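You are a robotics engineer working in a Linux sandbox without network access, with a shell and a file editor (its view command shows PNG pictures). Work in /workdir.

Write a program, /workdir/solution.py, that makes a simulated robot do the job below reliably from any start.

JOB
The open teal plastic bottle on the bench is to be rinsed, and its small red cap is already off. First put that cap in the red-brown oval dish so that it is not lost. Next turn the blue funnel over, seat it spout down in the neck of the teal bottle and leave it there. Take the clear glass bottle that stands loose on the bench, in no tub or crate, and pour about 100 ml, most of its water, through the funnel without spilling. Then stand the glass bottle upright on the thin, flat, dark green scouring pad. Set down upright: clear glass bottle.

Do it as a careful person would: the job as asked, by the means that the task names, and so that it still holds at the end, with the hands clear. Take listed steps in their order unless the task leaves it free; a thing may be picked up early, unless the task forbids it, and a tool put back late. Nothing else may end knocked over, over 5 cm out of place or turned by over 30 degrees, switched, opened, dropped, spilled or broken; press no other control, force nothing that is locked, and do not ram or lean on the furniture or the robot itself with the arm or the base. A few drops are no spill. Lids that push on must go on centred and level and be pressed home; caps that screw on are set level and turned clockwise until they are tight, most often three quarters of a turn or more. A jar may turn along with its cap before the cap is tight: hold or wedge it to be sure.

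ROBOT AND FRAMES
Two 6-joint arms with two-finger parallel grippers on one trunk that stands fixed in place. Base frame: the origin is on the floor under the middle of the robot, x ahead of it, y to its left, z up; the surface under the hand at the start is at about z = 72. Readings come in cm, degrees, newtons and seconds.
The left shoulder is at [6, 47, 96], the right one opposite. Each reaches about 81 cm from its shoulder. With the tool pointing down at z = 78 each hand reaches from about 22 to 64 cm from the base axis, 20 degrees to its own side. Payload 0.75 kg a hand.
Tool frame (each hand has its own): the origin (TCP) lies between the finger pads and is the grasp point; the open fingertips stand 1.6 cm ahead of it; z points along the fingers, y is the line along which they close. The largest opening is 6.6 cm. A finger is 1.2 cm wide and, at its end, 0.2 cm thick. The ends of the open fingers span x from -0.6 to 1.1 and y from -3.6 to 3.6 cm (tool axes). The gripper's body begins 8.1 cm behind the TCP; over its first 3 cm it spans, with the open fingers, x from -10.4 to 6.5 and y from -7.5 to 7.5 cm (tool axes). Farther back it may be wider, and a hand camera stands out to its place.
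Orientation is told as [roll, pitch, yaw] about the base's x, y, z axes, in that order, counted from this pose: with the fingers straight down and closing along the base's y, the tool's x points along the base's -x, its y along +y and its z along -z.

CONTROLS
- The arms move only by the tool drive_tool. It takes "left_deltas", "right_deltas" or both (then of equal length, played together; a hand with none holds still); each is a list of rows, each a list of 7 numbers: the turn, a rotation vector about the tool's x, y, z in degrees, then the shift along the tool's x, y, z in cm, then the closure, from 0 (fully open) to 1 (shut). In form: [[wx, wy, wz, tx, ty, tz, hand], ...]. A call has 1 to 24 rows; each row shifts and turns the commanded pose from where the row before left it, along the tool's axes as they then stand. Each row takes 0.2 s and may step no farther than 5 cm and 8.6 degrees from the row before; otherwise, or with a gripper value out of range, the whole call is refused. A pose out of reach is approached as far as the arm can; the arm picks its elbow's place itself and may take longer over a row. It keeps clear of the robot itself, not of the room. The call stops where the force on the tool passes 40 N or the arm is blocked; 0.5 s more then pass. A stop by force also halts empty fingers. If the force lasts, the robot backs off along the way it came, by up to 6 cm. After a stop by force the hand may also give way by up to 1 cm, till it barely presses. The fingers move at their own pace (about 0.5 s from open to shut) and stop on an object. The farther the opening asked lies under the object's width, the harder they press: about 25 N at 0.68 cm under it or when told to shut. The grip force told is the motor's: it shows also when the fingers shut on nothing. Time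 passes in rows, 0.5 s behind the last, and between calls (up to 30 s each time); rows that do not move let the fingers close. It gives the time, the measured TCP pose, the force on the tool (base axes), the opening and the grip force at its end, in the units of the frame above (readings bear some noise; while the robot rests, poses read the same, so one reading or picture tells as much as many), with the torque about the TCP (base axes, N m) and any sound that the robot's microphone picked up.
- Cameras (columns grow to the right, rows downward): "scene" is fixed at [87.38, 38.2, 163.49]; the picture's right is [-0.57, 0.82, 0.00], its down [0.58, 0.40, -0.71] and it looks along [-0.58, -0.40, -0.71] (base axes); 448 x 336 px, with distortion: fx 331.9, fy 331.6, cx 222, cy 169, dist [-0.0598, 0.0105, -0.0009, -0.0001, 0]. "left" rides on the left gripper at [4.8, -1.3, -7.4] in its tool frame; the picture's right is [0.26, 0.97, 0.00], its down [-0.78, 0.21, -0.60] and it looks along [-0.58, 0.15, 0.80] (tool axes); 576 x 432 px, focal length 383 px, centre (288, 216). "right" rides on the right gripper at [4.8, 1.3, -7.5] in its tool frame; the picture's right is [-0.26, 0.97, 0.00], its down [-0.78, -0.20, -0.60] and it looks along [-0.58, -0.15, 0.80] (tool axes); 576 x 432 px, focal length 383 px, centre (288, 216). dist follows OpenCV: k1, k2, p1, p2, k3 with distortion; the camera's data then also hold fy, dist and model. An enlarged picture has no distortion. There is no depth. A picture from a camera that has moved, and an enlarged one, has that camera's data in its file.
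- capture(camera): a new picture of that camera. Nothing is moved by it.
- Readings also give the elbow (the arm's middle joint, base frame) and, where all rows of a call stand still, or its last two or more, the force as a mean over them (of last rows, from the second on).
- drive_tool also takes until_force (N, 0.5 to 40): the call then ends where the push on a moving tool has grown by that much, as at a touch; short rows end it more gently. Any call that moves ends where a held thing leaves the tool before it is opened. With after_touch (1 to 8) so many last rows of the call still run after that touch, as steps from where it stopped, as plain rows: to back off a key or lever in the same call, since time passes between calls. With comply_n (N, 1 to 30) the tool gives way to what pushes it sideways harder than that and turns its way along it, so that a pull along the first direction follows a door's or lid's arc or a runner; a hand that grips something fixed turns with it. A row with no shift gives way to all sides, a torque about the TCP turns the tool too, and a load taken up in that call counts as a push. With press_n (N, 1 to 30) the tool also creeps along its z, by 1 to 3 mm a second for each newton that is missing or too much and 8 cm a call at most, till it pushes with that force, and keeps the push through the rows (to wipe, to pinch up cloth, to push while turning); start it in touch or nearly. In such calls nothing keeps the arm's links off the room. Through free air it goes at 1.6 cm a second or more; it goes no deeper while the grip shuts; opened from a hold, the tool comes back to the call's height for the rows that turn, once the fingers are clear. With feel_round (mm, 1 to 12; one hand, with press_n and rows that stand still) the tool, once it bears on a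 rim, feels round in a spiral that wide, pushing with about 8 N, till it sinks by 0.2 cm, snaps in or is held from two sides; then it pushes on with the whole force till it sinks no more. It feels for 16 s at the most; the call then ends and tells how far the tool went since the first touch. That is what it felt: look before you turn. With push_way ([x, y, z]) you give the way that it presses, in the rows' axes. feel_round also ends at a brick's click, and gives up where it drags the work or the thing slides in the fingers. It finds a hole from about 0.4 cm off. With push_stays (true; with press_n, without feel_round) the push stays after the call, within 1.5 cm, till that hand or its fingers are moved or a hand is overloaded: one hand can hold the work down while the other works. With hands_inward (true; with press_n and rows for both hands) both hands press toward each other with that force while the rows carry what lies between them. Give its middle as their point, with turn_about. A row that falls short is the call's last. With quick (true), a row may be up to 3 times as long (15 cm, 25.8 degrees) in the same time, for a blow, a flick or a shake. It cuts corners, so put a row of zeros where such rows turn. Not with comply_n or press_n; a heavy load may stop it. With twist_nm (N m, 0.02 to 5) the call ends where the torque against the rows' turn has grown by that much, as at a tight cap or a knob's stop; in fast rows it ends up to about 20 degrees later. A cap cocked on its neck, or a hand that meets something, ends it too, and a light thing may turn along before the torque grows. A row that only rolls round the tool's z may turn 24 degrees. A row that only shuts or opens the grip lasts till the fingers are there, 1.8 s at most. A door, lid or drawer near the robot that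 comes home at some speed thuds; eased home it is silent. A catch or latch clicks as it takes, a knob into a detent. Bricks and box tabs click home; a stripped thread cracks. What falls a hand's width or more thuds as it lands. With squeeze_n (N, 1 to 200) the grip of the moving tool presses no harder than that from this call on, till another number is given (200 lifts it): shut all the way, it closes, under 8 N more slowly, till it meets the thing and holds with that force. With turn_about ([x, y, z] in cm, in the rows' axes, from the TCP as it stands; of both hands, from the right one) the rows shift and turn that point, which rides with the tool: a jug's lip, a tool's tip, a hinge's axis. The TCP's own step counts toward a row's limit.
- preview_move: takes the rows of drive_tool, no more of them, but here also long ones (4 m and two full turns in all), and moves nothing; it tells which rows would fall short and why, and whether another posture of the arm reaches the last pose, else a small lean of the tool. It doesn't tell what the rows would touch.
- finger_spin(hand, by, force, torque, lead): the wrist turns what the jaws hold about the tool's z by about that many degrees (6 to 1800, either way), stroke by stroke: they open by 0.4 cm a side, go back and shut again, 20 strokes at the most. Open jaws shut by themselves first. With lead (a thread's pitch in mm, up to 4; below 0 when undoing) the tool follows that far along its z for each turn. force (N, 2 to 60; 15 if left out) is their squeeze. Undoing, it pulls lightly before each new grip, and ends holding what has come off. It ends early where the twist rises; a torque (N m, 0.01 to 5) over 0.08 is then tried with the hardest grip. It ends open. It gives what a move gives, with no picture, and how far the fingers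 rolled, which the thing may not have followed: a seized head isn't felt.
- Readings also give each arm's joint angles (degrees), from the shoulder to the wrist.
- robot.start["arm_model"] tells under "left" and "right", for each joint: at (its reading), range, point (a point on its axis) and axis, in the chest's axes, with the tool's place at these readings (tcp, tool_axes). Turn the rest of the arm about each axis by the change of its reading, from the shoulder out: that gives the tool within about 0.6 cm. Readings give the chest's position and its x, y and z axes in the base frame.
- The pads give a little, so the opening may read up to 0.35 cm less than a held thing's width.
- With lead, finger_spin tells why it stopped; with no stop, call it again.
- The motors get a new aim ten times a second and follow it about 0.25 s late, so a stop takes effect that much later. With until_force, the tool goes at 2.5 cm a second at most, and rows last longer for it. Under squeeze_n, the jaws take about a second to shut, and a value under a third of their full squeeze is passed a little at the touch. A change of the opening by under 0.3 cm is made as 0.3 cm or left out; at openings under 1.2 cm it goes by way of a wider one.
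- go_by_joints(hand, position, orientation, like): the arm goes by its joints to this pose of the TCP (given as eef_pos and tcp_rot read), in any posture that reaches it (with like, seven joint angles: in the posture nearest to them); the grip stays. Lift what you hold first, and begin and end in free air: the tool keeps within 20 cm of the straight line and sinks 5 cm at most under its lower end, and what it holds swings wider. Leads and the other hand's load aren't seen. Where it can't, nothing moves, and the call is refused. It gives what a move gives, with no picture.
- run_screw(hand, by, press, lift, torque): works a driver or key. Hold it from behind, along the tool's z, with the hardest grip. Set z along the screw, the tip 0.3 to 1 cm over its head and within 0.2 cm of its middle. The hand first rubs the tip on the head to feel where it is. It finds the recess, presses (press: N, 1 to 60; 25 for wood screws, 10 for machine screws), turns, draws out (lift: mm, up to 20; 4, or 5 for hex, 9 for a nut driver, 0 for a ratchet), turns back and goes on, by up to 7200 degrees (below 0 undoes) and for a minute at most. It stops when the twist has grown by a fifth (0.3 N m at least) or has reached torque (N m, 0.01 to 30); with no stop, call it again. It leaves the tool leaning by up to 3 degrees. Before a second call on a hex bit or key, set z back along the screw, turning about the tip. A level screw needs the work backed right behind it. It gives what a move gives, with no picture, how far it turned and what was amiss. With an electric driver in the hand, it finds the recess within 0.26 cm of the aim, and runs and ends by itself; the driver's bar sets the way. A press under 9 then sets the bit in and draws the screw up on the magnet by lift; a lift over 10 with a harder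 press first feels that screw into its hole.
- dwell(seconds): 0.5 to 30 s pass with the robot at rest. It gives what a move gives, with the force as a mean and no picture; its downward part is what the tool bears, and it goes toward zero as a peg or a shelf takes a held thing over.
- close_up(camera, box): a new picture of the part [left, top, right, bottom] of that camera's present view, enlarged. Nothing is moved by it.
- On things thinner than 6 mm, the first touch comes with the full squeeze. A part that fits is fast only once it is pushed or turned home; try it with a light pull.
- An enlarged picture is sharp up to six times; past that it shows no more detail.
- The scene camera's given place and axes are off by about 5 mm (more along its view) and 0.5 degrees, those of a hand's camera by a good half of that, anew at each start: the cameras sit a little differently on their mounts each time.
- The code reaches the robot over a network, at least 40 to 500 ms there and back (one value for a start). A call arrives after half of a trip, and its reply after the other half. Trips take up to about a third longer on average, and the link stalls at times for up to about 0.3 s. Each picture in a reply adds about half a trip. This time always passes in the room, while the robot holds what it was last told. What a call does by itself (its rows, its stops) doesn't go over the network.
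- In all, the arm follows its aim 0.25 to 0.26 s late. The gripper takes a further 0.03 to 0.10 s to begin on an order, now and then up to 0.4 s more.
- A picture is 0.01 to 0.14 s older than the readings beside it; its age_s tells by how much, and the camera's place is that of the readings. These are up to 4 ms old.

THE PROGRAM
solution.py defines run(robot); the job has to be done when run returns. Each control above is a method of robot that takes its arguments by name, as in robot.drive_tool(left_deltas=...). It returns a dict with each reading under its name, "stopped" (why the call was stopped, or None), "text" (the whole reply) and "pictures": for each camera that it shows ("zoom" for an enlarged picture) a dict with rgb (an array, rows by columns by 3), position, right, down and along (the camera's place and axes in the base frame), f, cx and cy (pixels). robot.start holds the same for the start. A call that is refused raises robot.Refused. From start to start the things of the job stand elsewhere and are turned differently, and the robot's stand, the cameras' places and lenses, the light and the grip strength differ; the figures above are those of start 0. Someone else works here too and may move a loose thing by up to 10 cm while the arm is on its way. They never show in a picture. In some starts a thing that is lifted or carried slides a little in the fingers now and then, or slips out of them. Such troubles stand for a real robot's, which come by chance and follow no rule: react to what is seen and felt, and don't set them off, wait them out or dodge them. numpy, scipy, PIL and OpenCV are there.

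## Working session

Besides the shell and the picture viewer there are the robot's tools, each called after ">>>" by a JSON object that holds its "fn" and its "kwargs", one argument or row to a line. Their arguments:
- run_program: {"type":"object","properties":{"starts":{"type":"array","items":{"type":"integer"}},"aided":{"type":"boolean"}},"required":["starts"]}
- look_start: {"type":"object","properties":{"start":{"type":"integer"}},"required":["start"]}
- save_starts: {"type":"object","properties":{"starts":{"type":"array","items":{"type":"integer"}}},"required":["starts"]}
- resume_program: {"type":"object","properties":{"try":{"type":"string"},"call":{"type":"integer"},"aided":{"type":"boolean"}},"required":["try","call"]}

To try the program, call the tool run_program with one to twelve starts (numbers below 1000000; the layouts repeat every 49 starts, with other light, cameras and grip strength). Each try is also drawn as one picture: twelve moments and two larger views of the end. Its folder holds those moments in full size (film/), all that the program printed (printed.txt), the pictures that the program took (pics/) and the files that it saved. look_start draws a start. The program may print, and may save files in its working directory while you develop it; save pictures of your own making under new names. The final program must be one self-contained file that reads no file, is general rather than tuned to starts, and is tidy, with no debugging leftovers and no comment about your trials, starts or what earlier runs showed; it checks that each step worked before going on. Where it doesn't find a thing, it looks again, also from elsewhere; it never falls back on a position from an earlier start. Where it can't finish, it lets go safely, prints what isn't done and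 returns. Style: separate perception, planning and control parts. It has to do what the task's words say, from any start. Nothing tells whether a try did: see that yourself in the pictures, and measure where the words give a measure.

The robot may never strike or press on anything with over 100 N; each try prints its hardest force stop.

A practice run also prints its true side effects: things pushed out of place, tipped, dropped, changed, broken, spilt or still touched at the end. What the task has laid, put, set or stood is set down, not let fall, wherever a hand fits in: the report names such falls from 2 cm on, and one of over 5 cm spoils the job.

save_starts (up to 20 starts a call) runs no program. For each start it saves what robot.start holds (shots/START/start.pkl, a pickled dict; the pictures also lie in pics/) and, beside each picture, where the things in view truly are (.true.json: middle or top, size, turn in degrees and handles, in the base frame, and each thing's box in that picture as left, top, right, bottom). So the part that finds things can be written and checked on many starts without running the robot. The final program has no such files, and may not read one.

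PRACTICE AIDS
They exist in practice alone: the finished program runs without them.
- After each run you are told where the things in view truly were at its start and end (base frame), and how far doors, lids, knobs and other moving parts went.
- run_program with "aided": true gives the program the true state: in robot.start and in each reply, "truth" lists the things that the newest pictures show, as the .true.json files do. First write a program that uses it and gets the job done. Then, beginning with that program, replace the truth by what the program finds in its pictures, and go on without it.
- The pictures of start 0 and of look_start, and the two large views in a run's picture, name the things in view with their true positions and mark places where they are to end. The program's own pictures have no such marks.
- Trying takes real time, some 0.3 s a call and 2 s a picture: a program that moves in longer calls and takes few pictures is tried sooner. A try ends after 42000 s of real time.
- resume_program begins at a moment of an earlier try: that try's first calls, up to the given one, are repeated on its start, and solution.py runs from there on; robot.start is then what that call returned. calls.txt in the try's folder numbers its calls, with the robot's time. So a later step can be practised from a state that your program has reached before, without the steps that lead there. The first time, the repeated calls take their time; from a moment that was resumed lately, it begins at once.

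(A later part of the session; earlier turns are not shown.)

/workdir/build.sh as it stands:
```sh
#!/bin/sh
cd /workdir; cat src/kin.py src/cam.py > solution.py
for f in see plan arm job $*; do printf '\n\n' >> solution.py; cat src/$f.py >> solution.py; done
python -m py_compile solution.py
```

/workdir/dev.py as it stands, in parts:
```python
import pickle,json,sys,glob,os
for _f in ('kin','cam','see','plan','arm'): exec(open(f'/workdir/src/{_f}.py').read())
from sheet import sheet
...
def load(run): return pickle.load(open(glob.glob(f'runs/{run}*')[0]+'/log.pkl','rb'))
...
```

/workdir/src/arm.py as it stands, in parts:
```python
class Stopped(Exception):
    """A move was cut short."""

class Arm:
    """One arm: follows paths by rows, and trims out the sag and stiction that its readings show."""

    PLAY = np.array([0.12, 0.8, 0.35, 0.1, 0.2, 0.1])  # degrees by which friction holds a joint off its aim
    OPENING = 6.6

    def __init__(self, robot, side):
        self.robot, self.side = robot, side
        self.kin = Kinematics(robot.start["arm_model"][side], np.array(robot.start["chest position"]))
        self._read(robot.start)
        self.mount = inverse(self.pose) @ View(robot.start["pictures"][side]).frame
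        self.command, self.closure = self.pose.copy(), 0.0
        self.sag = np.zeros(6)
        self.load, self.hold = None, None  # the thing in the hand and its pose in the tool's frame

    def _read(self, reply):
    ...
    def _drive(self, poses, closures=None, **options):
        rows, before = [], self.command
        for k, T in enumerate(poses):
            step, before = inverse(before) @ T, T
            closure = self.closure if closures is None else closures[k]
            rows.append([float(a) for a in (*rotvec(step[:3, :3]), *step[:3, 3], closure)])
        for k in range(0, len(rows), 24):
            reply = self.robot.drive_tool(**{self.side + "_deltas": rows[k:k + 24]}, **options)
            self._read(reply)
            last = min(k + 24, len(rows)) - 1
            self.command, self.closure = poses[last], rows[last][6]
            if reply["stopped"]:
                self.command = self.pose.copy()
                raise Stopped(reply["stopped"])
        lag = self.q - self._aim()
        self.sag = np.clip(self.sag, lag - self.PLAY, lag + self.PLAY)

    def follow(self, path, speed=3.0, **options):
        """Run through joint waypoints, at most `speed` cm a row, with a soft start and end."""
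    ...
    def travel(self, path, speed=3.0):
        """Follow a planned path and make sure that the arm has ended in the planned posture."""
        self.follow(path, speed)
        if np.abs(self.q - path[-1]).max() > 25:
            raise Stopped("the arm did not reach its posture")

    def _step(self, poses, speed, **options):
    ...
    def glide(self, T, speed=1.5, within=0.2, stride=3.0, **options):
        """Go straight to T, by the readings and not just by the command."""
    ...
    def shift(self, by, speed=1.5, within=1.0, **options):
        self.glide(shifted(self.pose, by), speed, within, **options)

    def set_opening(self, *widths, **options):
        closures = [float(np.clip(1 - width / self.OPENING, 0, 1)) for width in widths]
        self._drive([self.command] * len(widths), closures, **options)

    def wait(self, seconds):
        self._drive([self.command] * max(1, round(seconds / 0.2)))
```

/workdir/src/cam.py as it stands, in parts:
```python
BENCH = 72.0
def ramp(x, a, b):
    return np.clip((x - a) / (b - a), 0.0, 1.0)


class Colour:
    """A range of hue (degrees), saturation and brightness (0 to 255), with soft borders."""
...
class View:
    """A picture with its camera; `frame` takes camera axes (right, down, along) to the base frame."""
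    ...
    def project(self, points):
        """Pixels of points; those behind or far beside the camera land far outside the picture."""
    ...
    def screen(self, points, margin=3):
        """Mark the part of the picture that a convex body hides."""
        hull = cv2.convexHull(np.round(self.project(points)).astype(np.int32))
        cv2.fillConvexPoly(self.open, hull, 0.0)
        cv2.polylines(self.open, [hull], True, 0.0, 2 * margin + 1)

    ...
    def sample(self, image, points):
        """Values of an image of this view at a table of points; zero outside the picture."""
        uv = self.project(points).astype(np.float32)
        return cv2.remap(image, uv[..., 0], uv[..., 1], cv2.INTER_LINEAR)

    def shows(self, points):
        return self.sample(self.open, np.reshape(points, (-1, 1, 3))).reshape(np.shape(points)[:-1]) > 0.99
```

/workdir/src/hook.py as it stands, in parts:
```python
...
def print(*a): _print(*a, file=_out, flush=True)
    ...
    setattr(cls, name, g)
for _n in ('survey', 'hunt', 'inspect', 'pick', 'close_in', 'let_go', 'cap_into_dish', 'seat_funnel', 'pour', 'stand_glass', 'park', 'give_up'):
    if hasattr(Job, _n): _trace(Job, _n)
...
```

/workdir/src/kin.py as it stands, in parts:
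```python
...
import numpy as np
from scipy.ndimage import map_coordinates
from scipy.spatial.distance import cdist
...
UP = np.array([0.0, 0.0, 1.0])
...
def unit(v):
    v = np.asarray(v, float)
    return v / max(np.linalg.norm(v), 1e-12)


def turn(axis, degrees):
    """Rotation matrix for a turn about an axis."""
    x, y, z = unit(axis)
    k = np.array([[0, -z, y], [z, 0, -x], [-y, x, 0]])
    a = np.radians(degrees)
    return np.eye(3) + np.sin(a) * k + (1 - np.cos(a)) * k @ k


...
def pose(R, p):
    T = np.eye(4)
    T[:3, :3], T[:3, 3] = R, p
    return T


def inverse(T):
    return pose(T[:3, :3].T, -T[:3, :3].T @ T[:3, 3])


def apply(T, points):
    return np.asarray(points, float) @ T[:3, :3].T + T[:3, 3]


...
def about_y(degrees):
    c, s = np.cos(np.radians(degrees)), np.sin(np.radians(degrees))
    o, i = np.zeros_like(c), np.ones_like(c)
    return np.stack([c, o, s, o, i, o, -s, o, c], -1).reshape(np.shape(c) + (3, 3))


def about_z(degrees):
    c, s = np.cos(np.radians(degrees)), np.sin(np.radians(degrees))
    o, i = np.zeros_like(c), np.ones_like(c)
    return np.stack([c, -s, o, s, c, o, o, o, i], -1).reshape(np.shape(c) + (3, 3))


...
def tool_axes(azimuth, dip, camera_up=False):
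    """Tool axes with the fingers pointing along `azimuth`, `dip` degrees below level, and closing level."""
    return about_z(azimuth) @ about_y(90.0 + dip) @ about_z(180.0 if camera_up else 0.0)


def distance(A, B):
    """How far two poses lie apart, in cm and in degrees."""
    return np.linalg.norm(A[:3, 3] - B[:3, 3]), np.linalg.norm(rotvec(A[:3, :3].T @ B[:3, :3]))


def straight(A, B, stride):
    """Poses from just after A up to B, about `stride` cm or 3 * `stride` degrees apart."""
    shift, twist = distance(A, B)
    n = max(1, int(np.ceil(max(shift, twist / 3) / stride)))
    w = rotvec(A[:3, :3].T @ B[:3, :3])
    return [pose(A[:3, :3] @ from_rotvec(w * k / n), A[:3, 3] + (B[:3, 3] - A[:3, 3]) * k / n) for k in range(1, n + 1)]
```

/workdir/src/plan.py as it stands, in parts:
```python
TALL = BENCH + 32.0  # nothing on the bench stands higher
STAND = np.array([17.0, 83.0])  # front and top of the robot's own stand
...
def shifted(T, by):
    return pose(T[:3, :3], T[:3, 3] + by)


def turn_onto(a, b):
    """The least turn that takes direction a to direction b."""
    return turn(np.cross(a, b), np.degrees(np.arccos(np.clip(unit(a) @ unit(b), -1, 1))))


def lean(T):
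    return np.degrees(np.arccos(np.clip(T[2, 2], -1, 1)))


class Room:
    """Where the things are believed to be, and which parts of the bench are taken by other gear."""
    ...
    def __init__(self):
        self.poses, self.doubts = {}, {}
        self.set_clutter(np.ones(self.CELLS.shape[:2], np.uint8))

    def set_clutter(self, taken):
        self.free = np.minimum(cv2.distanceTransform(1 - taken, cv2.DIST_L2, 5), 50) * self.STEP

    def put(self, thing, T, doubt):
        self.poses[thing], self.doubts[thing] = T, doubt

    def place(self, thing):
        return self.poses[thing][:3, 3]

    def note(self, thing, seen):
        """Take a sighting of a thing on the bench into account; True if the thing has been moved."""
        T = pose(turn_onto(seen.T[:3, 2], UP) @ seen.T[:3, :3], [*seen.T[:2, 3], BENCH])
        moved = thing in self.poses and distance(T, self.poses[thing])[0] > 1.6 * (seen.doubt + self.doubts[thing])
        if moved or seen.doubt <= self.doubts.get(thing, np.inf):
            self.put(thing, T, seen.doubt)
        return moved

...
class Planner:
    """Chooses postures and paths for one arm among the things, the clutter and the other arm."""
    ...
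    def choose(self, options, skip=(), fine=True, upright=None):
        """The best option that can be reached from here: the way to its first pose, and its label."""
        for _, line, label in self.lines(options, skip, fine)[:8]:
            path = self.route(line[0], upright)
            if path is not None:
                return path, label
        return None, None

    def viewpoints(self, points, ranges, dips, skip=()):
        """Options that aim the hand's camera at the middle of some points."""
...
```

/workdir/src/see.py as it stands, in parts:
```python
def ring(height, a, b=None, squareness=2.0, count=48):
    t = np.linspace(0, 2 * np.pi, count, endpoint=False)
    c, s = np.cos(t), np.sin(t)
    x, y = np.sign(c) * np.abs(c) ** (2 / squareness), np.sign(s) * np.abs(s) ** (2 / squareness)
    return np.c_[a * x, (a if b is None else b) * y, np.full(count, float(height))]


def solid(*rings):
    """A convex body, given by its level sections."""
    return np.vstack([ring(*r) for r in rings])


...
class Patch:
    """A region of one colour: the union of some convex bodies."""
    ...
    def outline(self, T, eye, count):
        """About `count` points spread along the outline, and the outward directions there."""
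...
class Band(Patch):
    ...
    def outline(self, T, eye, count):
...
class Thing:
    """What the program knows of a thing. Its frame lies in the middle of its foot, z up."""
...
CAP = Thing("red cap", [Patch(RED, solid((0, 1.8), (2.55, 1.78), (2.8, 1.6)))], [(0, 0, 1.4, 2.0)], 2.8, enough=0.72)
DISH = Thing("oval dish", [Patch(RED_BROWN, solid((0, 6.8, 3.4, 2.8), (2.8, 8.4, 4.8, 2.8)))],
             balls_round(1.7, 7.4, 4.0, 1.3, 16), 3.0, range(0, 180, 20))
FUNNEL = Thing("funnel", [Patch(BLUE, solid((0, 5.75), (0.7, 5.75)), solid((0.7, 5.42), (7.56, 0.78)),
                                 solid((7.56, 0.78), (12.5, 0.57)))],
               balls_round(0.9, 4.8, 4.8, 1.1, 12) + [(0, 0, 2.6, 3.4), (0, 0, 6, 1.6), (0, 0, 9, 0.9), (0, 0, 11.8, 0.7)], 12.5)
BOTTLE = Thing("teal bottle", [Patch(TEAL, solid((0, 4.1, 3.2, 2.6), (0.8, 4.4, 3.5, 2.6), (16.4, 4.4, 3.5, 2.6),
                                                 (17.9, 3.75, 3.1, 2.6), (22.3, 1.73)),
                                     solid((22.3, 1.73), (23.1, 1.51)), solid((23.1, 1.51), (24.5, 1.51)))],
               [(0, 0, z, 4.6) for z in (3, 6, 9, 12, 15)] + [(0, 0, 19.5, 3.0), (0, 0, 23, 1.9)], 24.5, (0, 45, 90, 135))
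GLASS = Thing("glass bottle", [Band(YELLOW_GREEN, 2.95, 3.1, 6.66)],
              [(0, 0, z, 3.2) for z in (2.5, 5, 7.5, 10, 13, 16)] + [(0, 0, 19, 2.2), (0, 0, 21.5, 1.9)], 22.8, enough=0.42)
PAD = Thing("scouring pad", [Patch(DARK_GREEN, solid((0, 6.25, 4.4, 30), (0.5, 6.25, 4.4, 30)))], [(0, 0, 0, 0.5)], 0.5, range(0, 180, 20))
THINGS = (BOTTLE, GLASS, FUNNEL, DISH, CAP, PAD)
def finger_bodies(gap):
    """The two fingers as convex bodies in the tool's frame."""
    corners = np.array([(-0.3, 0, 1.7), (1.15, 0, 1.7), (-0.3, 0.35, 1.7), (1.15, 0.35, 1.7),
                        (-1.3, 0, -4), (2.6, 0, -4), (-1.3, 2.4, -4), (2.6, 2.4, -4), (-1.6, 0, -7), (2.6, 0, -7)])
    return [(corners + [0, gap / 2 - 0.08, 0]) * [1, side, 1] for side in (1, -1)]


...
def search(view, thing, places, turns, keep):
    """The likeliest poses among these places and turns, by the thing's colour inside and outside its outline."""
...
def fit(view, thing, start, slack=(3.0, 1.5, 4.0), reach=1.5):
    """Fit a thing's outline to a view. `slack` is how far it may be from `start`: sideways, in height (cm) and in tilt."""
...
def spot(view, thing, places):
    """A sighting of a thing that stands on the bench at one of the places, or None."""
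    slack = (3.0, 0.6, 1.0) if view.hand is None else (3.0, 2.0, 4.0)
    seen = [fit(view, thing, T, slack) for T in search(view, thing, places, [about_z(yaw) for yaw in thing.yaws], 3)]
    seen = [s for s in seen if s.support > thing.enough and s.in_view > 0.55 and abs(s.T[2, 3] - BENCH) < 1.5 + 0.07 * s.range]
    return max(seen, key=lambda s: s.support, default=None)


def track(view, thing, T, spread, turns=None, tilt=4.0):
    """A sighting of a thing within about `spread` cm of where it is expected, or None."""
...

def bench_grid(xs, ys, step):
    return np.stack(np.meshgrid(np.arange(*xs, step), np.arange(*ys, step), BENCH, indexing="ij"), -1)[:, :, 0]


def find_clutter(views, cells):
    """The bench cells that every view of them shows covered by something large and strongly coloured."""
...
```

View /workdir/tmp/a.png

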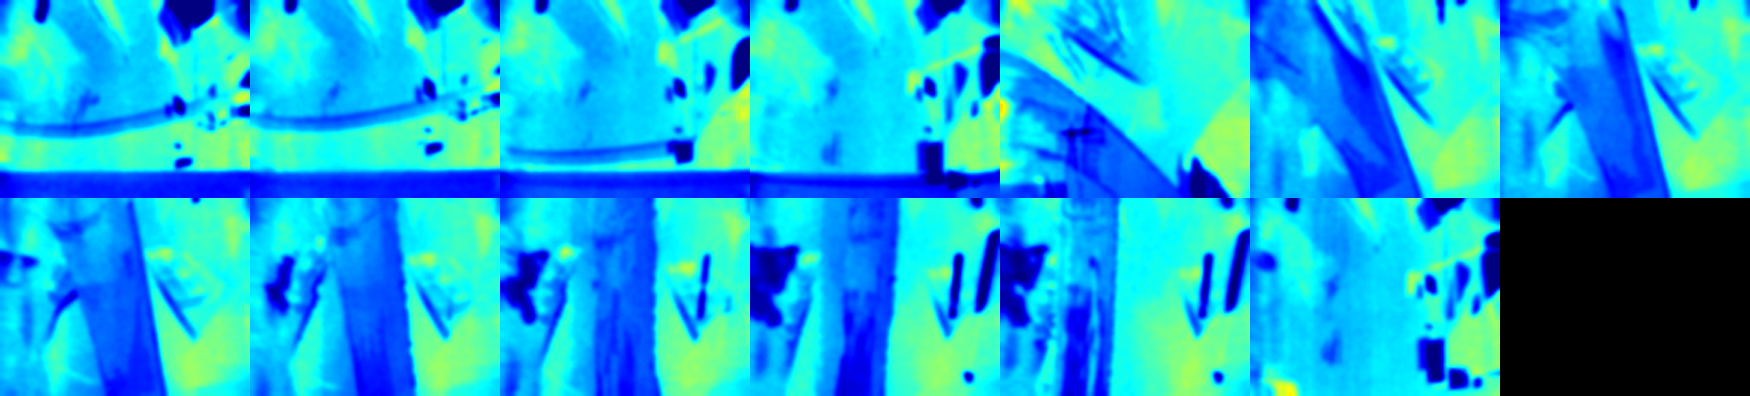

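```bash
cd /workdir && python - <<'E'
s=open('src/kin.py').read()
s=s.replace("from scipy.ndimage import map_coordinates","from scipy.ndimage import gaussian_filter1d, map_coordinates")
open('src/kin.py','w').write(s)

s=open('src/see.py').read()
s=s.replace("[(0, 0, 19.5, 3.0), (0, 0, 23, 1.9)], 24.5","[(0, 0, 19.5, 3.0), (0, 0, 22.5, 2.0), (0, 0, 24.8, 1.9)], 24.5")
s=s.replace('''def bench_grid''','''def offset_between(views, first, second, spread):
    """From a point on one thing to a point on another, each given as (thing, expected pose, point), by the views that show both.

    A camera's own error cancels in this. Returns the offset and the first view's two sightings, or None."""
    weight, total, pairs = np.zeros((3, 3)), np.zeros(3), []
    for view in views:
        a, b = (track(view, thing, T, spread, tilt=6.0) for thing, T, _ in (first, second))
        if a and b:
            start, end = apply(a.T, first[2]), apply(b.T, second[2])
            ray = unit(end - view.eye)
            W = np.eye(3) - (1 - (5 / b.range) ** 2) * np.outer(ray, ray)
            weight, total = weight + W, total + W @ (end - start)
            pairs.append((a, b))
    return (np.linalg.solve(weight, total), *pairs[0]) if pairs else None


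def cap_in_dish(view, dish):
    """A sighting of the cap on the floor of the dish, against which it stands out by its brightness alone, or None."""
    floor = apply(dish, np.vstack([ring(0.5, a, a / 2) for a in (2, 4, 6)]))
    dark = np.median(view.sample(view.hsv[2], floor[:, None])[view.shows(floor)]) if view.shows(floor).any() else 255.0
    bright = Colour((-14, -8, 12, 16), (80, 110), (1.2 * dark, 1.45 * dark))
    top = Thing(CAP.name, [Patch(bright, solid((2.6, 1.7), (2.8, 1.65)))], CAP.balls, CAP.height)
    places = apply(dish, bench_grid((-6, 6.1), (-3, 3.1), 0.4).reshape(-1, 3) + (0.4 - BENCH) * UP)
    seen = [fit(view, top, T, (1.0, 0.7, 4.0), 0.5) for T in search(view, top, places, [dish[:3, :3]], 2)]
    return max((s for s in seen if s.support > 0.45 and s.in_view > 0.5), key=lambda s: s.support, default=None)


def bench_grid''')
open('src/see.py','w').write(s)

s=open('src/plan.py').read()
s=s.replace('''        self.poses, self.doubts = {}, {}
''','''        self.poses, self.doubts = {}, {}
        self.riders = {}  # for a thing: the thing that sits on it, and its pose there
''')
s=s.replace('''        self.poses[thing], self.doubts[thing] = T, doubt
''','''        self.poses[thing], self.doubts[thing] = T, doubt
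        if thing in self.riders:
            rider, seat = self.riders[thing]
            self.put(rider, T @ seat, doubt)
''')
s=s.replace("TALL = BENCH + 32.0  # nothing on the bench stands higher","TALL = BENCH + 32.0  # no other gear on the bench stands higher")
open('src/plan.py','w').write(s)

s=open('src/arm.py').read()
s=s.replace('''class Arm:''','''class Dropped(Exception):
    """The thing in the hand is gone."""


class Arm:''')
s=s.replace('''        self.load, self.hold = None, None  # the thing in the hand and its pose in the tool's frame
''','''        self.load, self.hold, self.width = None, None, 0.0  # the thing in the hand, its pose in the tool's frame, and the gap on it
''')
s=s.replace('''            if reply["stopped"]:
                self.command = self.pose.copy()
                raise Stopped(reply["stopped"])
''','''            if reply["stopped"]:
                self.command = self.pose.copy()
            if self.load and self.closure == 1.0 and self.gap < 0.5 * self.width:
                raise Dropped(f"the {self.load.name} slipped out of the hand")
            if reply["stopped"]:
                raise Stopped(reply["stopped"])
''')
s=s.replace('''    def set_opening(''','''    def lower(self, T, force):
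        """Go down to T, or till the push has grown by `force`."""
        try:
            self._step(straight(self.pose, T, 1.0), 0.4, until_force=force)
        except Stopped:
            pass

    def set_opening(''')
open('src/arm.py','w').write(s)
E
cat > src/water.py <<'E'
GLASS_INSIDE = np.array([(0.7, 2.5), (10.5, 2.5), (12, 2.2), (13.2, 1.3), (14.5, 1.9), (16, 1.8), (18, 1.5), (20, 1.1), (21, 0.8), (22.8, 0.8)])


def water_volume(up, level):
    """Millilitres in the glass bottle below the plane up . p = level, which is given in the bottle's frame."""
    z, dz = np.linspace(*GLASS_INSIDE[[0, -1], 0], 400, retstep=True)
    r = np.interp(z, *GLASS_INSIDE.T)
    a = np.arccos(np.clip((up[2] * z - level) / (r * max(np.hypot(*up[:2]), 0.02)), -1, 1))
    return dz * np.sum(r * r * (a - np.sin(a) * np.cos(a)))


def water_surface(view, T):
    """The water's surface in the frame of the glass bottle at T, as (up, level), or None.

    It is read on the near wall above the label, which looks browner where it is dry."""
    x, y, _ = apply(inverse(T), view.eye)
    step, radius = 0.03, GLASS_INSIDE[0, 1]
    z, angle = np.meshgrid(np.arange(6.85, 10.8, step), np.arctan2(y, x) + np.arange(-1.0, 1.0, step / radius), indexing="ij")
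    wall = np.stack([radius * np.cos(angle), radius * np.sin(angle), z], -1)
    tangent = np.stack([-np.sin(angle), np.cos(angle), 0 * z], -1)
    rgb = view.sample(view.smooth, apply(T, wall)) + 4
    along, around = np.gradient(cv2.GaussianBlur(np.log(rgb[..., 0] / rgb[..., 2]), (0, 0), 1.5), step)
    clearest, surface = 0.25, None
    for tilt in range(-7, 8):
        up = turn([x, y, 0], tilt) @ T[2, :3]
        slope = np.hypot(tangent @ up, up[2])
        rise = np.clip(along * up[2] + around * (tangent @ up), -slope, slope)
        bins = np.round((wall @ up + 10) / step).astype(int).ravel()
        rises, lengths = (gaussian_filter1d(np.bincount(bins, a.ravel()), 1.0) for a in (rise, slope))
        clarity = rises / (lengths + 40)
        if clarity.max() > clearest:
            clearest, surface = clarity.max(), (up, clarity.argmax() * step - 10)
    return surface
E
cat > src/job.py <<'E'
class Failed(Exception):
    """A step that cannot be done."""


class Missed(Exception):
    """A step that did not come off and may be tried again."""


class Job:
    REACH = bench_grid((17, 75), (-52, 52), 1.0).reshape(-1, 3)
    LOOKOUTS = {"left": [(40, 20), (48, 5), (32, 30), (55, 28), (32, 0)], "right": [(44, -20), (52, -6), (34, -32), (58, -28), (32, -8)]}
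    TIP, NECK, LIP, FOOT = np.array([(0, 0, FUNNEL.height), (0, 0, BOTTLE.height), (0, 0.8, GLASS.height), (0, 0, 0)])
    SEAT = pose(about_y(180.0), [0, 0, 33.25])
    TO_POUR = 100.0

    def __init__(self, robot):
        self.robot, self.room = robot, Room()
        self.left, self.right = Arm(robot, "left"), Arm(robot, "right")
        self.planner = {self.left: Planner(self.left, self.right, self.room), self.right: Planner(self.right, self.left, self.room)}
        self.scene = View(robot.start["pictures"]["scene"])
        self.standing = list(THINGS)
        self.water_at_start = None

    # Looking

    def hand_view(self, arm, past_load=False):
        picture = self.robot.capture(camera=arm.side)["pictures"][arm.side]
        screens = [apply(arm.pose, body) for body in finger_bodies(arm.gap)]
        if past_load and arm.load:
            screens += [apply(arm.pose @ arm.hold, body) for body in arm.load.patches[0].bodies]
        return View(picture, arm, screens)

    def scene_view(self):
        return View(self.robot.capture(camera="scene")["pictures"]["scene"])

    def scene_close_up(self, point, half):
        u, v = self.scene.project(point)
        high = np.clip(half * self.scene.f / np.linalg.norm(point - self.scene.eye), 30, self.scene.height / 2)
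        wide = high * self.scene.width / self.scene.height
        u, v = np.clip(u, wide, self.scene.width - wide), np.clip(v, high, self.scene.height - high)
        box = [int(a) for a in (u - wide, v - high, u + wide, v + high)]
        return View(self.robot.close_up(camera="scene", box=box)["pictures"]["zoom"])

    def take_in(self, view):
        """Update the room from a view; returns the sightings."""
        found = {}
        for thing in self.standing:
            places = self.REACH
            if thing in self.room.poses:
                places = places[np.linalg.norm(places - self.room.place(thing), axis=1) < 15]
            seen = spot(view, thing, places)
            if seen:
                found[thing] = seen
                self.room.note(thing, seen)
                for body in thing.patches[0].bodies:
                    view.screen(apply(seen.T, body), 1)
        return found

    def aim(self, arm, points, ranges, dips, skip=(), avoid=()):
        """Bring a hand's camera to a view of some points, from elsewhere than the poses to avoid."""
        planner = self.planner[arm]
        options = [o for o in planner.viewpoints(points, ranges, dips, skip) if all(distance(o[2], T)[0] > 10 for T in avoid)]
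        path, _ = planner.choose(options, fine=False)
        if path is not None:
            arm.travel(path)
        return path is not None

    def look_out(self, arm, number):
        """Go to a high view of one part of the bench."""
        planner = self.planner[arm]
        point = np.array([*self.LOOKOUTS[arm.side][number], BENCH])
        options = planner.viewpoints([point], (56, 52, 62), (100, 90, 80))
        high = [(cost, keys, T) for cost, keys, T in options if T[2, 3] > TALL + 5]
        path, _ = planner.choose(high, fine=False)
        if path is not None:
            arm.travel(path)

    def survey(self):
        for arm in (self.left, self.right):
            self.look_out(arm, 0)
        views = [self.hand_view(self.left), self.hand_view(self.right), self.scene_view()]
        for view in views:
            self.take_in(view)
        for thing in THINGS:
            if thing not in self.room.poses:
                views += self.hunt(thing)
        self.room.set_clutter(find_clutter(views, Room.CELLS))

    def hunt(self, thing):
        """Search the whole bench for a thing with the free hands; returns the views taken."""
        self.room.poses.pop(thing, None)
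        views = []
        for number, arm in product(range(5), (self.left, self.right)):
            if arm.load is None:
                self.look_out(arm, number)
                views.append(self.hand_view(arm))
                if thing in self.take_in(views[-1]):
                    return views
        raise Failed(f"the {thing.name} cannot be found")

    def inspect(self, arm, thing):
        """Find a thing afresh from close by."""
        tried = []
        for attempt in range(5):
            if attempt == 3:
                self.hunt(thing)
            elif attempt:
                self.take_in(self.scene_view())
            T = self.room.poses[thing]
            points = apply(T, thing.patches[0].outline(np.eye(4), apply(inverse(T), arm.kin.shoulder), 12)[0])
            ranges = [thing.range + more + 8 * (attempt in (1, 2)) for more in (0, 6, 12)]
            if self.aim(arm, points, ranges, (75, 90, 60), [thing], tried):
                tried.append(arm.pose)
                seen = self.take_in(self.hand_view(arm, past_load=True)).get(thing)
                if seen:
                    self.room.doubts[thing] = max(self.room.doubts[thing], seen.doubt)
                    self.room.note(thing, seen)
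                    return
        raise Failed(f"the {thing.name} cannot be made out")

    def check_hold(self, arm):
        """See how the load lies in the fingers now; returns the view."""
        view = self.hand_view(arm)
        seen = track(view, arm.load, arm.pose @ arm.hold, 1.0)
        if seen:
            arm.hold = inverse(arm.pose) @ seen.T
        return view

    def relate(self, arm, observer, point, target, goal):
        """Measure from a point on the load to a goal on the target, and put the target there in the room.

        Returns the sightings of load and target, or None."""
        held, there = arm.pose @ arm.hold, self.room.poses[target]
        middle = (apply(held, [0, 0, 5]) + apply(there, goal)) / 2
        views = [self.hand_view(observer), self.scene_close_up(middle, 20)]
        found = offset_between(views, (arm.load, held, point), (target, there, goal), 4.5)
        if found is None:
            return None
        change = apply(held, point) + found[0] - apply(there, goal)
        base = next((thing for thing, (rider, _) in self.room.riders.items() if rider is target), target)
        self.room.put(base, shifted(self.room.poses[base], change), 1.5)
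        return found[1:]

    def water(self):
        """The water's surface in the held glass bottle, or None."""
        view = self.check_hold(self.right)
        return water_surface(view, self.right.pose @ self.right.hold)

    # Handling

    def rest(self, arm):
        """Take an empty hand out of the way, to its own side."""
        rests = [pose(tool_axes(0, 90), arm.kin.shoulder + [ahead, 0, 20]) for ahead in (24, 30)]
        path, _ = self.planner[arm].choose([(0, [T], T) for T in rests], fine=False)
        if path is not None:
            arm.travel(path)

    def close_in(self, arm, thing, grip, stations):
        """Approach in steps, each aimed by a new picture; returns the thing's pose, or None if it is lost."""
        T = self.room.poses[thing]
        for k, station in enumerate(stations):
            arm.glide(T @ shifted(grip, station), within=0.5 if k == 0 else 0.25)
            seen = track(self.hand_view(arm), thing, T, 1.0 if k else 3.0, tilt=2.0 if k else 4.0)
            if seen is None or distance(seen.T, T)[0] > 4:
                return None
            T = seen.T
        arm.glide(T @ shifted(grip, stations[-1]))
        arm.glide(T @ grip, speed=0.8, stride=1.6)
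        return T

    def pick(self, arm, thing, grips, widths, squeeze, lift):
        """Take up a thing. A grip is (cost, tool's pose in the thing's frame, stations on the way in)."""
        for _ in range(4):
            self.inspect(arm, thing)
            T = self.room.poses[thing]
            options = [(cost, [T @ shifted(grip, stations[0]), T @ grip, shifted(T @ grip, lift * UP)], (grip, stations))
                       for cost, grip, stations in grips]
            path, chosen = self.planner[arm].choose(options, [thing])
            if path is None:
                raise Failed(f"there is no way to take hold of the {thing.name}")
            arm.travel(path)
            outside = arm.pose
            T = self.close_in(arm, thing, *chosen)
            if T is not None:
                arm.set_opening(0, squeeze_n=squeeze)
                arm.wait(0.4)
                if widths[0] < arm.gap < widths[1]:
                    ahead = chosen[0][:3, 2]
                    hold = inverse(arm.pose) @ T @ pose(about_z(np.degrees(np.arctan2(ahead[1], ahead[0]))), np.zeros(3))
                    arm.load, arm.hold, arm.width = thing, hold, arm.gap
                    self.standing.remove(thing)
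                    arm.shift(lift * UP, speed=0.6)
                    self.check_hold(arm)
                    return
                arm.set_opening(Arm.OPENING)
            arm.glide(outside, within=1.0)
        raise Failed(f"the {thing.name} could not be picked up")

    def carry_to(self, arm, observer, point, target, goal, ways, skip, upright=None):
        """Carry the load to the start of the best way, and measure there how it lies to the target.

        A way is (cost, the load's key poses about the goal, label); the label is returned."""
        tried = []
        for attempt in range(4):
            place = apply(self.room.poses[target], goal)
            options = [(cost, [shifted(T, place) @ inverse(arm.hold) for T in keys], label) for cost, keys, label in ways]
            path, label = self.planner[arm].choose(options, skip, upright=upright)
            if path is None:
                raise Failed(f"there is no way to bring the {arm.load.name} to the {target.name}")
            arm.travel(path, 2.0)
            self.check_hold(arm)
            held = apply(arm.pose @ arm.hold, [0, 0, 5])
            points = np.linspace(held, place + 0.3 * (place - held), 5)
            away = 14 + np.linalg.norm(points[-1] - points[0])
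            self.aim(observer, points, (away, away + 6, away + 12, away + 20), (65, 80, 50), [target], tried)
            tried.append(observer.pose)
            if self.relate(arm, observer, point, target, goal):
                if np.linalg.norm(apply(self.room.poses[target], goal) - place) < 5:
                    return label
            else:
                self.take_in(self.hand_view(observer))
                self.take_in(self.scene_view())
        raise Failed(f"the {arm.load.name} cannot be lined up with the {target.name}")

    def let_go(self, arm, *widths):
        arm.set_opening(*widths)
        self.room.put(arm.load, arm.pose @ arm.hold, 1.0)
        arm.load = None

    def back_away(self, arm, by):
        arm.shift(-by * unit(arm.pose[:3, 2] * [1, 1, 0]), speed=1.0)

    # The steps

    def cap_into_dish(self):
        arm = self.left
        if arm.load is None:
            grips = [((90 - dip) / 30, pose(R, [0, 0, 2.3]), [-back * R[:, 2] for back in (10, 5)])
                     for azimuth, dip in product(range(-180, 180, 15), (90, 75, 60, 48)) for R in [tool_axes(azimuth, dip)]]
            self.inspect(arm, DISH)
            self.pick(arm, CAP, grips, (3.0, 3.9), 12, 6)
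        rests = [pose(about_z(yaw), 0.9 * UP) @ inverse(arm.hold) for yaw in range(0, 360, 15)]
        place = self.room.place(DISH)
        path, rest = self.planner[arm].choose([(0, [shifted(T, place + 10 * UP), shifted(T, place)], T) for T in rests], [DISH])
        if path is None:
            raise Failed("there is no way to bring the cap to the dish")
        arm.travel(path)
        dish = track(self.hand_view(arm, past_load=True), DISH, self.room.poses[DISH], 3.0)
        if dish is None or distance(dish.T, self.room.poses[DISH])[0] > 4:
            self.inspect(arm, DISH)
            raise Missed("the dish is not where it was")
        place = dish.T[:3, 3]
        arm.glide(shifted(rest, place + 3 * UP), within=0.4)
        arm.glide(shifted(rest, place), speed=0.8, within=0.4)
        self.let_go(arm, 4.2, 5.0)
        arm.shift(10 * UP)
        arm.set_opening(Arm.OPENING)
        print('cap in dish', cap_in_dish(self.hand_view(arm), dish.T))

    def seat_funnel(self):
        arm, observer = self.left, self.right
        if arm.load is None:
            grips = [(dip / 10, pose(R, [0, 0, 8.7]), [-back * R[:, 2] for back in (8, 4.5, 2)])
                     for azimuth, dip in product(range(-180, 180, 10), (6, 10)) for R in [tool_axes(azimuth, dip)]]
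            self.pick(arm, FUNNEL, grips, (1.0, 2.4), 200, 8)
        over = [pose(about_z(yaw) @ about_y(180.0), FUNNEL.height * UP) for yaw in range(0, 360, 8)]
        ways = [(0, [shifted(T, 7 * UP), shifted(T, -UP), shifted(T, -UP - 9 * T[:3, 0])], None) for T in over]
        self.carry_to(arm, observer, self.TIP, BOTTLE, self.NECK, ways, [BOTTLE])
        straighten = np.eye(3)
        for _ in range(5):
            tip, neck = apply(arm.pose @ arm.hold, self.TIP), apply(self.room.poses[BOTTLE], self.NECK)
            arm.glide(pose(straighten, neck + 2.7 * UP - straighten @ tip) @ arm.pose, speed=0.8, within=0.15)
            seen = self.relate(arm, observer, self.TIP, BOTTLE, self.NECK)
            if seen is None:
                raise Missed("the funnel's spout cannot be seen over the neck")
            straighten = turn_onto(-seen[0].T[:3, 2], seen[1].T[:3, 2])
            offset = apply(self.room.poses[BOTTLE], self.NECK) - apply(arm.pose @ arm.hold, self.TIP)
            print('offset', offset, lean(straighten))
            if np.hypot(*offset[:2]) < 0.35 and lean(straighten) < 5:
                break
        else:
            raise Missed("the funnel's spout is not over the neck")
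        arm.glide(shifted(arm.pose, offset + 1.0 * UP), speed=0.5, within=0.3, stride=1.0)
        arm.glide(shifted(arm.pose, -1.3 * UP), speed=0.5, within=1.0, stride=1.0)
        self.relate(arm, observer, self.TIP, BOTTLE, self.NECK)
        print('offset', apply(self.room.poses[BOTTLE], self.NECK) - apply(arm.pose @ arm.hold, self.TIP))
        self.let_go(arm, *np.arange(arm.gap + 0.4, 4.8, 0.35))
        arm.shift(-1.0 * UP, speed=0.5)
        arm.set_opening(*np.linspace(5.0, Arm.OPENING, 5))
        self.back_away(arm, 9)
        bottle = self.room.poses[BOTTLE]
        views = [self.hand_view(observer), self.scene_close_up(apply(bottle, self.NECK), 20)]
        found = offset_between(views, (FUNNEL, bottle @ self.SEAT, self.TIP), (BOTTLE, bottle, self.NECK), 4.5)
        print('seated', found and (found[0], found[1].T[:3, 2]))
        self.room.riders[BOTTLE] = FUNNEL, self.SEAT
        self.room.put(BOTTLE, bottle, 1.5)
        self.rest(arm)

    def tipped(self, yaw, tilt):
        """The glass bottle's pose about the middle of the funnel's rim, tipped to its left by `tilt` degrees."""
        R = about_z(yaw) @ turn([1, 0, 0], -tilt)
        if tilt < 70:
            grip = apply(self.tipped(yaw, 70), [0, 0, 8.5]) + 9 * ramp(tilt, 70, 0) * UP
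            return pose(R, grip - R @ [0, 0, 8.5])
        lip = about_z(yaw) @ [0, -1.0, np.interp(tilt, (70, 80, 90), (7.0, 4.8, 3.8))]
        return pose(R, lip - R @ self.LIP)

    def pour(self):
        arm, observer = self.right, self.left
        if arm.load is None:
            grips = [(abs(dip - 20) / 5, pose(R, [0, 0, 8.5] + 0.7 * ahead), [-back * ahead for back in (11, 7, 4.5)])
                     for azimuth, dip in product(range(-180, 180, 10), (20, 25))
                     for R, ahead in [(tool_axes(azimuth, dip), about_z(azimuth)[:, 0])]]
            self.pick(arm, GLASS, grips, (4.8, 6.0), 200, 8)
        print('upright', self.water() and water_volume(*self.water()))
        ways = [(0, [self.tipped(yaw, tilt) for tilt in (0, 35, 70, 85, 102)], yaw) for yaw in range(-90, 120, 10)]
        yaw = self.carry_to(arm, observer, self.LIP, FUNNEL, self.FOOT, ways, [], upright=30)

        def at(tilt):
            return shifted(self.tipped(yaw, tilt), self.room.place(FUNNEL)) @ inverse(arm.hold)

        for tilt in (25, 45, 60, 70, 78):
            arm.glide(at(tilt), within=0.5, stride=8)
            if tilt in (70, 78):
                self.relate(arm, observer, self.LIP, FUNNEL, self.FOOT)
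                print('lip', apply(arm.pose @ arm.hold, self.LIP) - self.room.place(FUNNEL))
            if tilt > 30:
                arm.wait(1.0)
                surface = self.water()
                print('water', tilt, surface, surface and water_volume(*surface))
            if tilt == 45:
                self.water_at_start = water_volume(*surface)
        left = water_volume(*surface)
        while tilt < 102:
            arm.glide(at(tilt), within=1.0)
            surface = self.water()
            before, left = left, water_volume(*surface)
            to_go = self.TO_POUR - (self.water_at_start - left)
            print(f'water t={arm.time:.1f} tilt {tilt:.1f} read {lean(arm.pose @ arm.hold):.1f} line {np.degrees(np.arccos(surface[0][2])):.1f}',
                  f'{surface[1] - 8.8 * surface[0][2]:.2f} left {left:.1f}')
            if to_go < before - left:
                break
            if before - left < np.clip(to_go / 4, 1.5, 8):
                tilt += 0.6 + 0.6 * ramp(to_go, 15, 50)
        for tilt in (tilt - 8, 80, 70):
            arm.glide(at(tilt), within=1.0, stride=8)
            arm.wait(1.0)
            surface = self.water()
            print('water', tilt, surface, surface and water_volume(*surface))
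        for tilt in (35, 0):
            arm.glide(at(tilt), within=1.0, stride=8)

    def stand_glass(self):
        arm, observer = self.right, self.left
        top = np.array([0, 0, PAD.height])
        rests = [pose(about_z(yaw), np.zeros(3)) for yaw in range(-180, 180, 10)]
        ways = [(0, [shifted(T, 8 * UP), T, shifted(T, -9 * T[:3, 0])], T) for T in rests]
        self.rest(observer)
        rest = self.carry_to(arm, observer, self.FOOT, PAD, top, ways, [PAD], upright=30)

        def at(height):
            return shifted(rest, apply(self.room.poses[PAD], top) + height * UP) @ inverse(arm.hold)

        arm.glide(at(3.0), within=0.4)
        self.relate(arm, observer, self.FOOT, PAD, top)
        print('foot', apply(arm.pose @ arm.hold, self.FOOT) - apply(self.room.poses[PAD], top))
        arm.glide(at(1.5), speed=0.6, within=0.4)
        arm.lower(at(-0.7), 8)
        print('foot', apply(arm.pose @ arm.hold, self.FOOT) - apply(self.room.poses[PAD], top))
        self.let_go(arm, 5.4, 5.8, 6.2, Arm.OPENING)
        self.back_away(arm, 9)
        track(self.hand_view(arm), GLASS, self.room.poses[GLASS], 2.0)
        self.rest(observer)
        self.rest(arm)


def run(robot):
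    job = Job(robot)
    job.survey()
    for step in (job.cap_into_dish, job.seat_funnel, job.pour, job.stand_glass):
        for _ in range(3):
            try:
                step()
                break
            except Missed as trouble:
                print(trouble)
E
sed -i 's/for f in see plan/for f in see water plan/' build.sh
sed -i "s/('kin','cam','see','plan','arm')/('kin','cam','see','water','plan','arm')/" dev.py
sed -i "s/'stand_glass', 'park', 'give_up'/'stand_glass', 'carry_to', 'rest', 'recover', 'give_up'/" src/hook.py
./build.sh hook && echo ok
```

```text
ok
```

>>> {"fn": "run_program", "kwargs": {
  "starts": [16],
  "aided": true
}}

```text
start 16: the program ran to its end; ended at 298 s after 226 calls; force stops 0; side effects: none; picture: runs/018_start16/film.png
truly, at the start (base frame, cm): lid middle [37.0, 5.0, 73.4], turned -90.0 degrees; soap dish middle [32.0, 19.5, 73.5], turned 15.0 degrees; funnel middle [55.2, 22.7, 78.2], turned -68.0 degrees; thick bleach bottle middle [51.7, 3.0, 85.1], turned -157.0 degrees; dirty bottle middle [50.5, -32.2, 83.4], turned 0.0 degrees; scouring pad middle [66.1, -13.7, 72.3], its own corners [[62.5, -6.5, 72.3], [60.7, -18.9, 72.3], [69.4, -20.7, 72.5], [71.1, -8.3, 72.3]], 100% lying open
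truly, at the end (base frame, cm):
```

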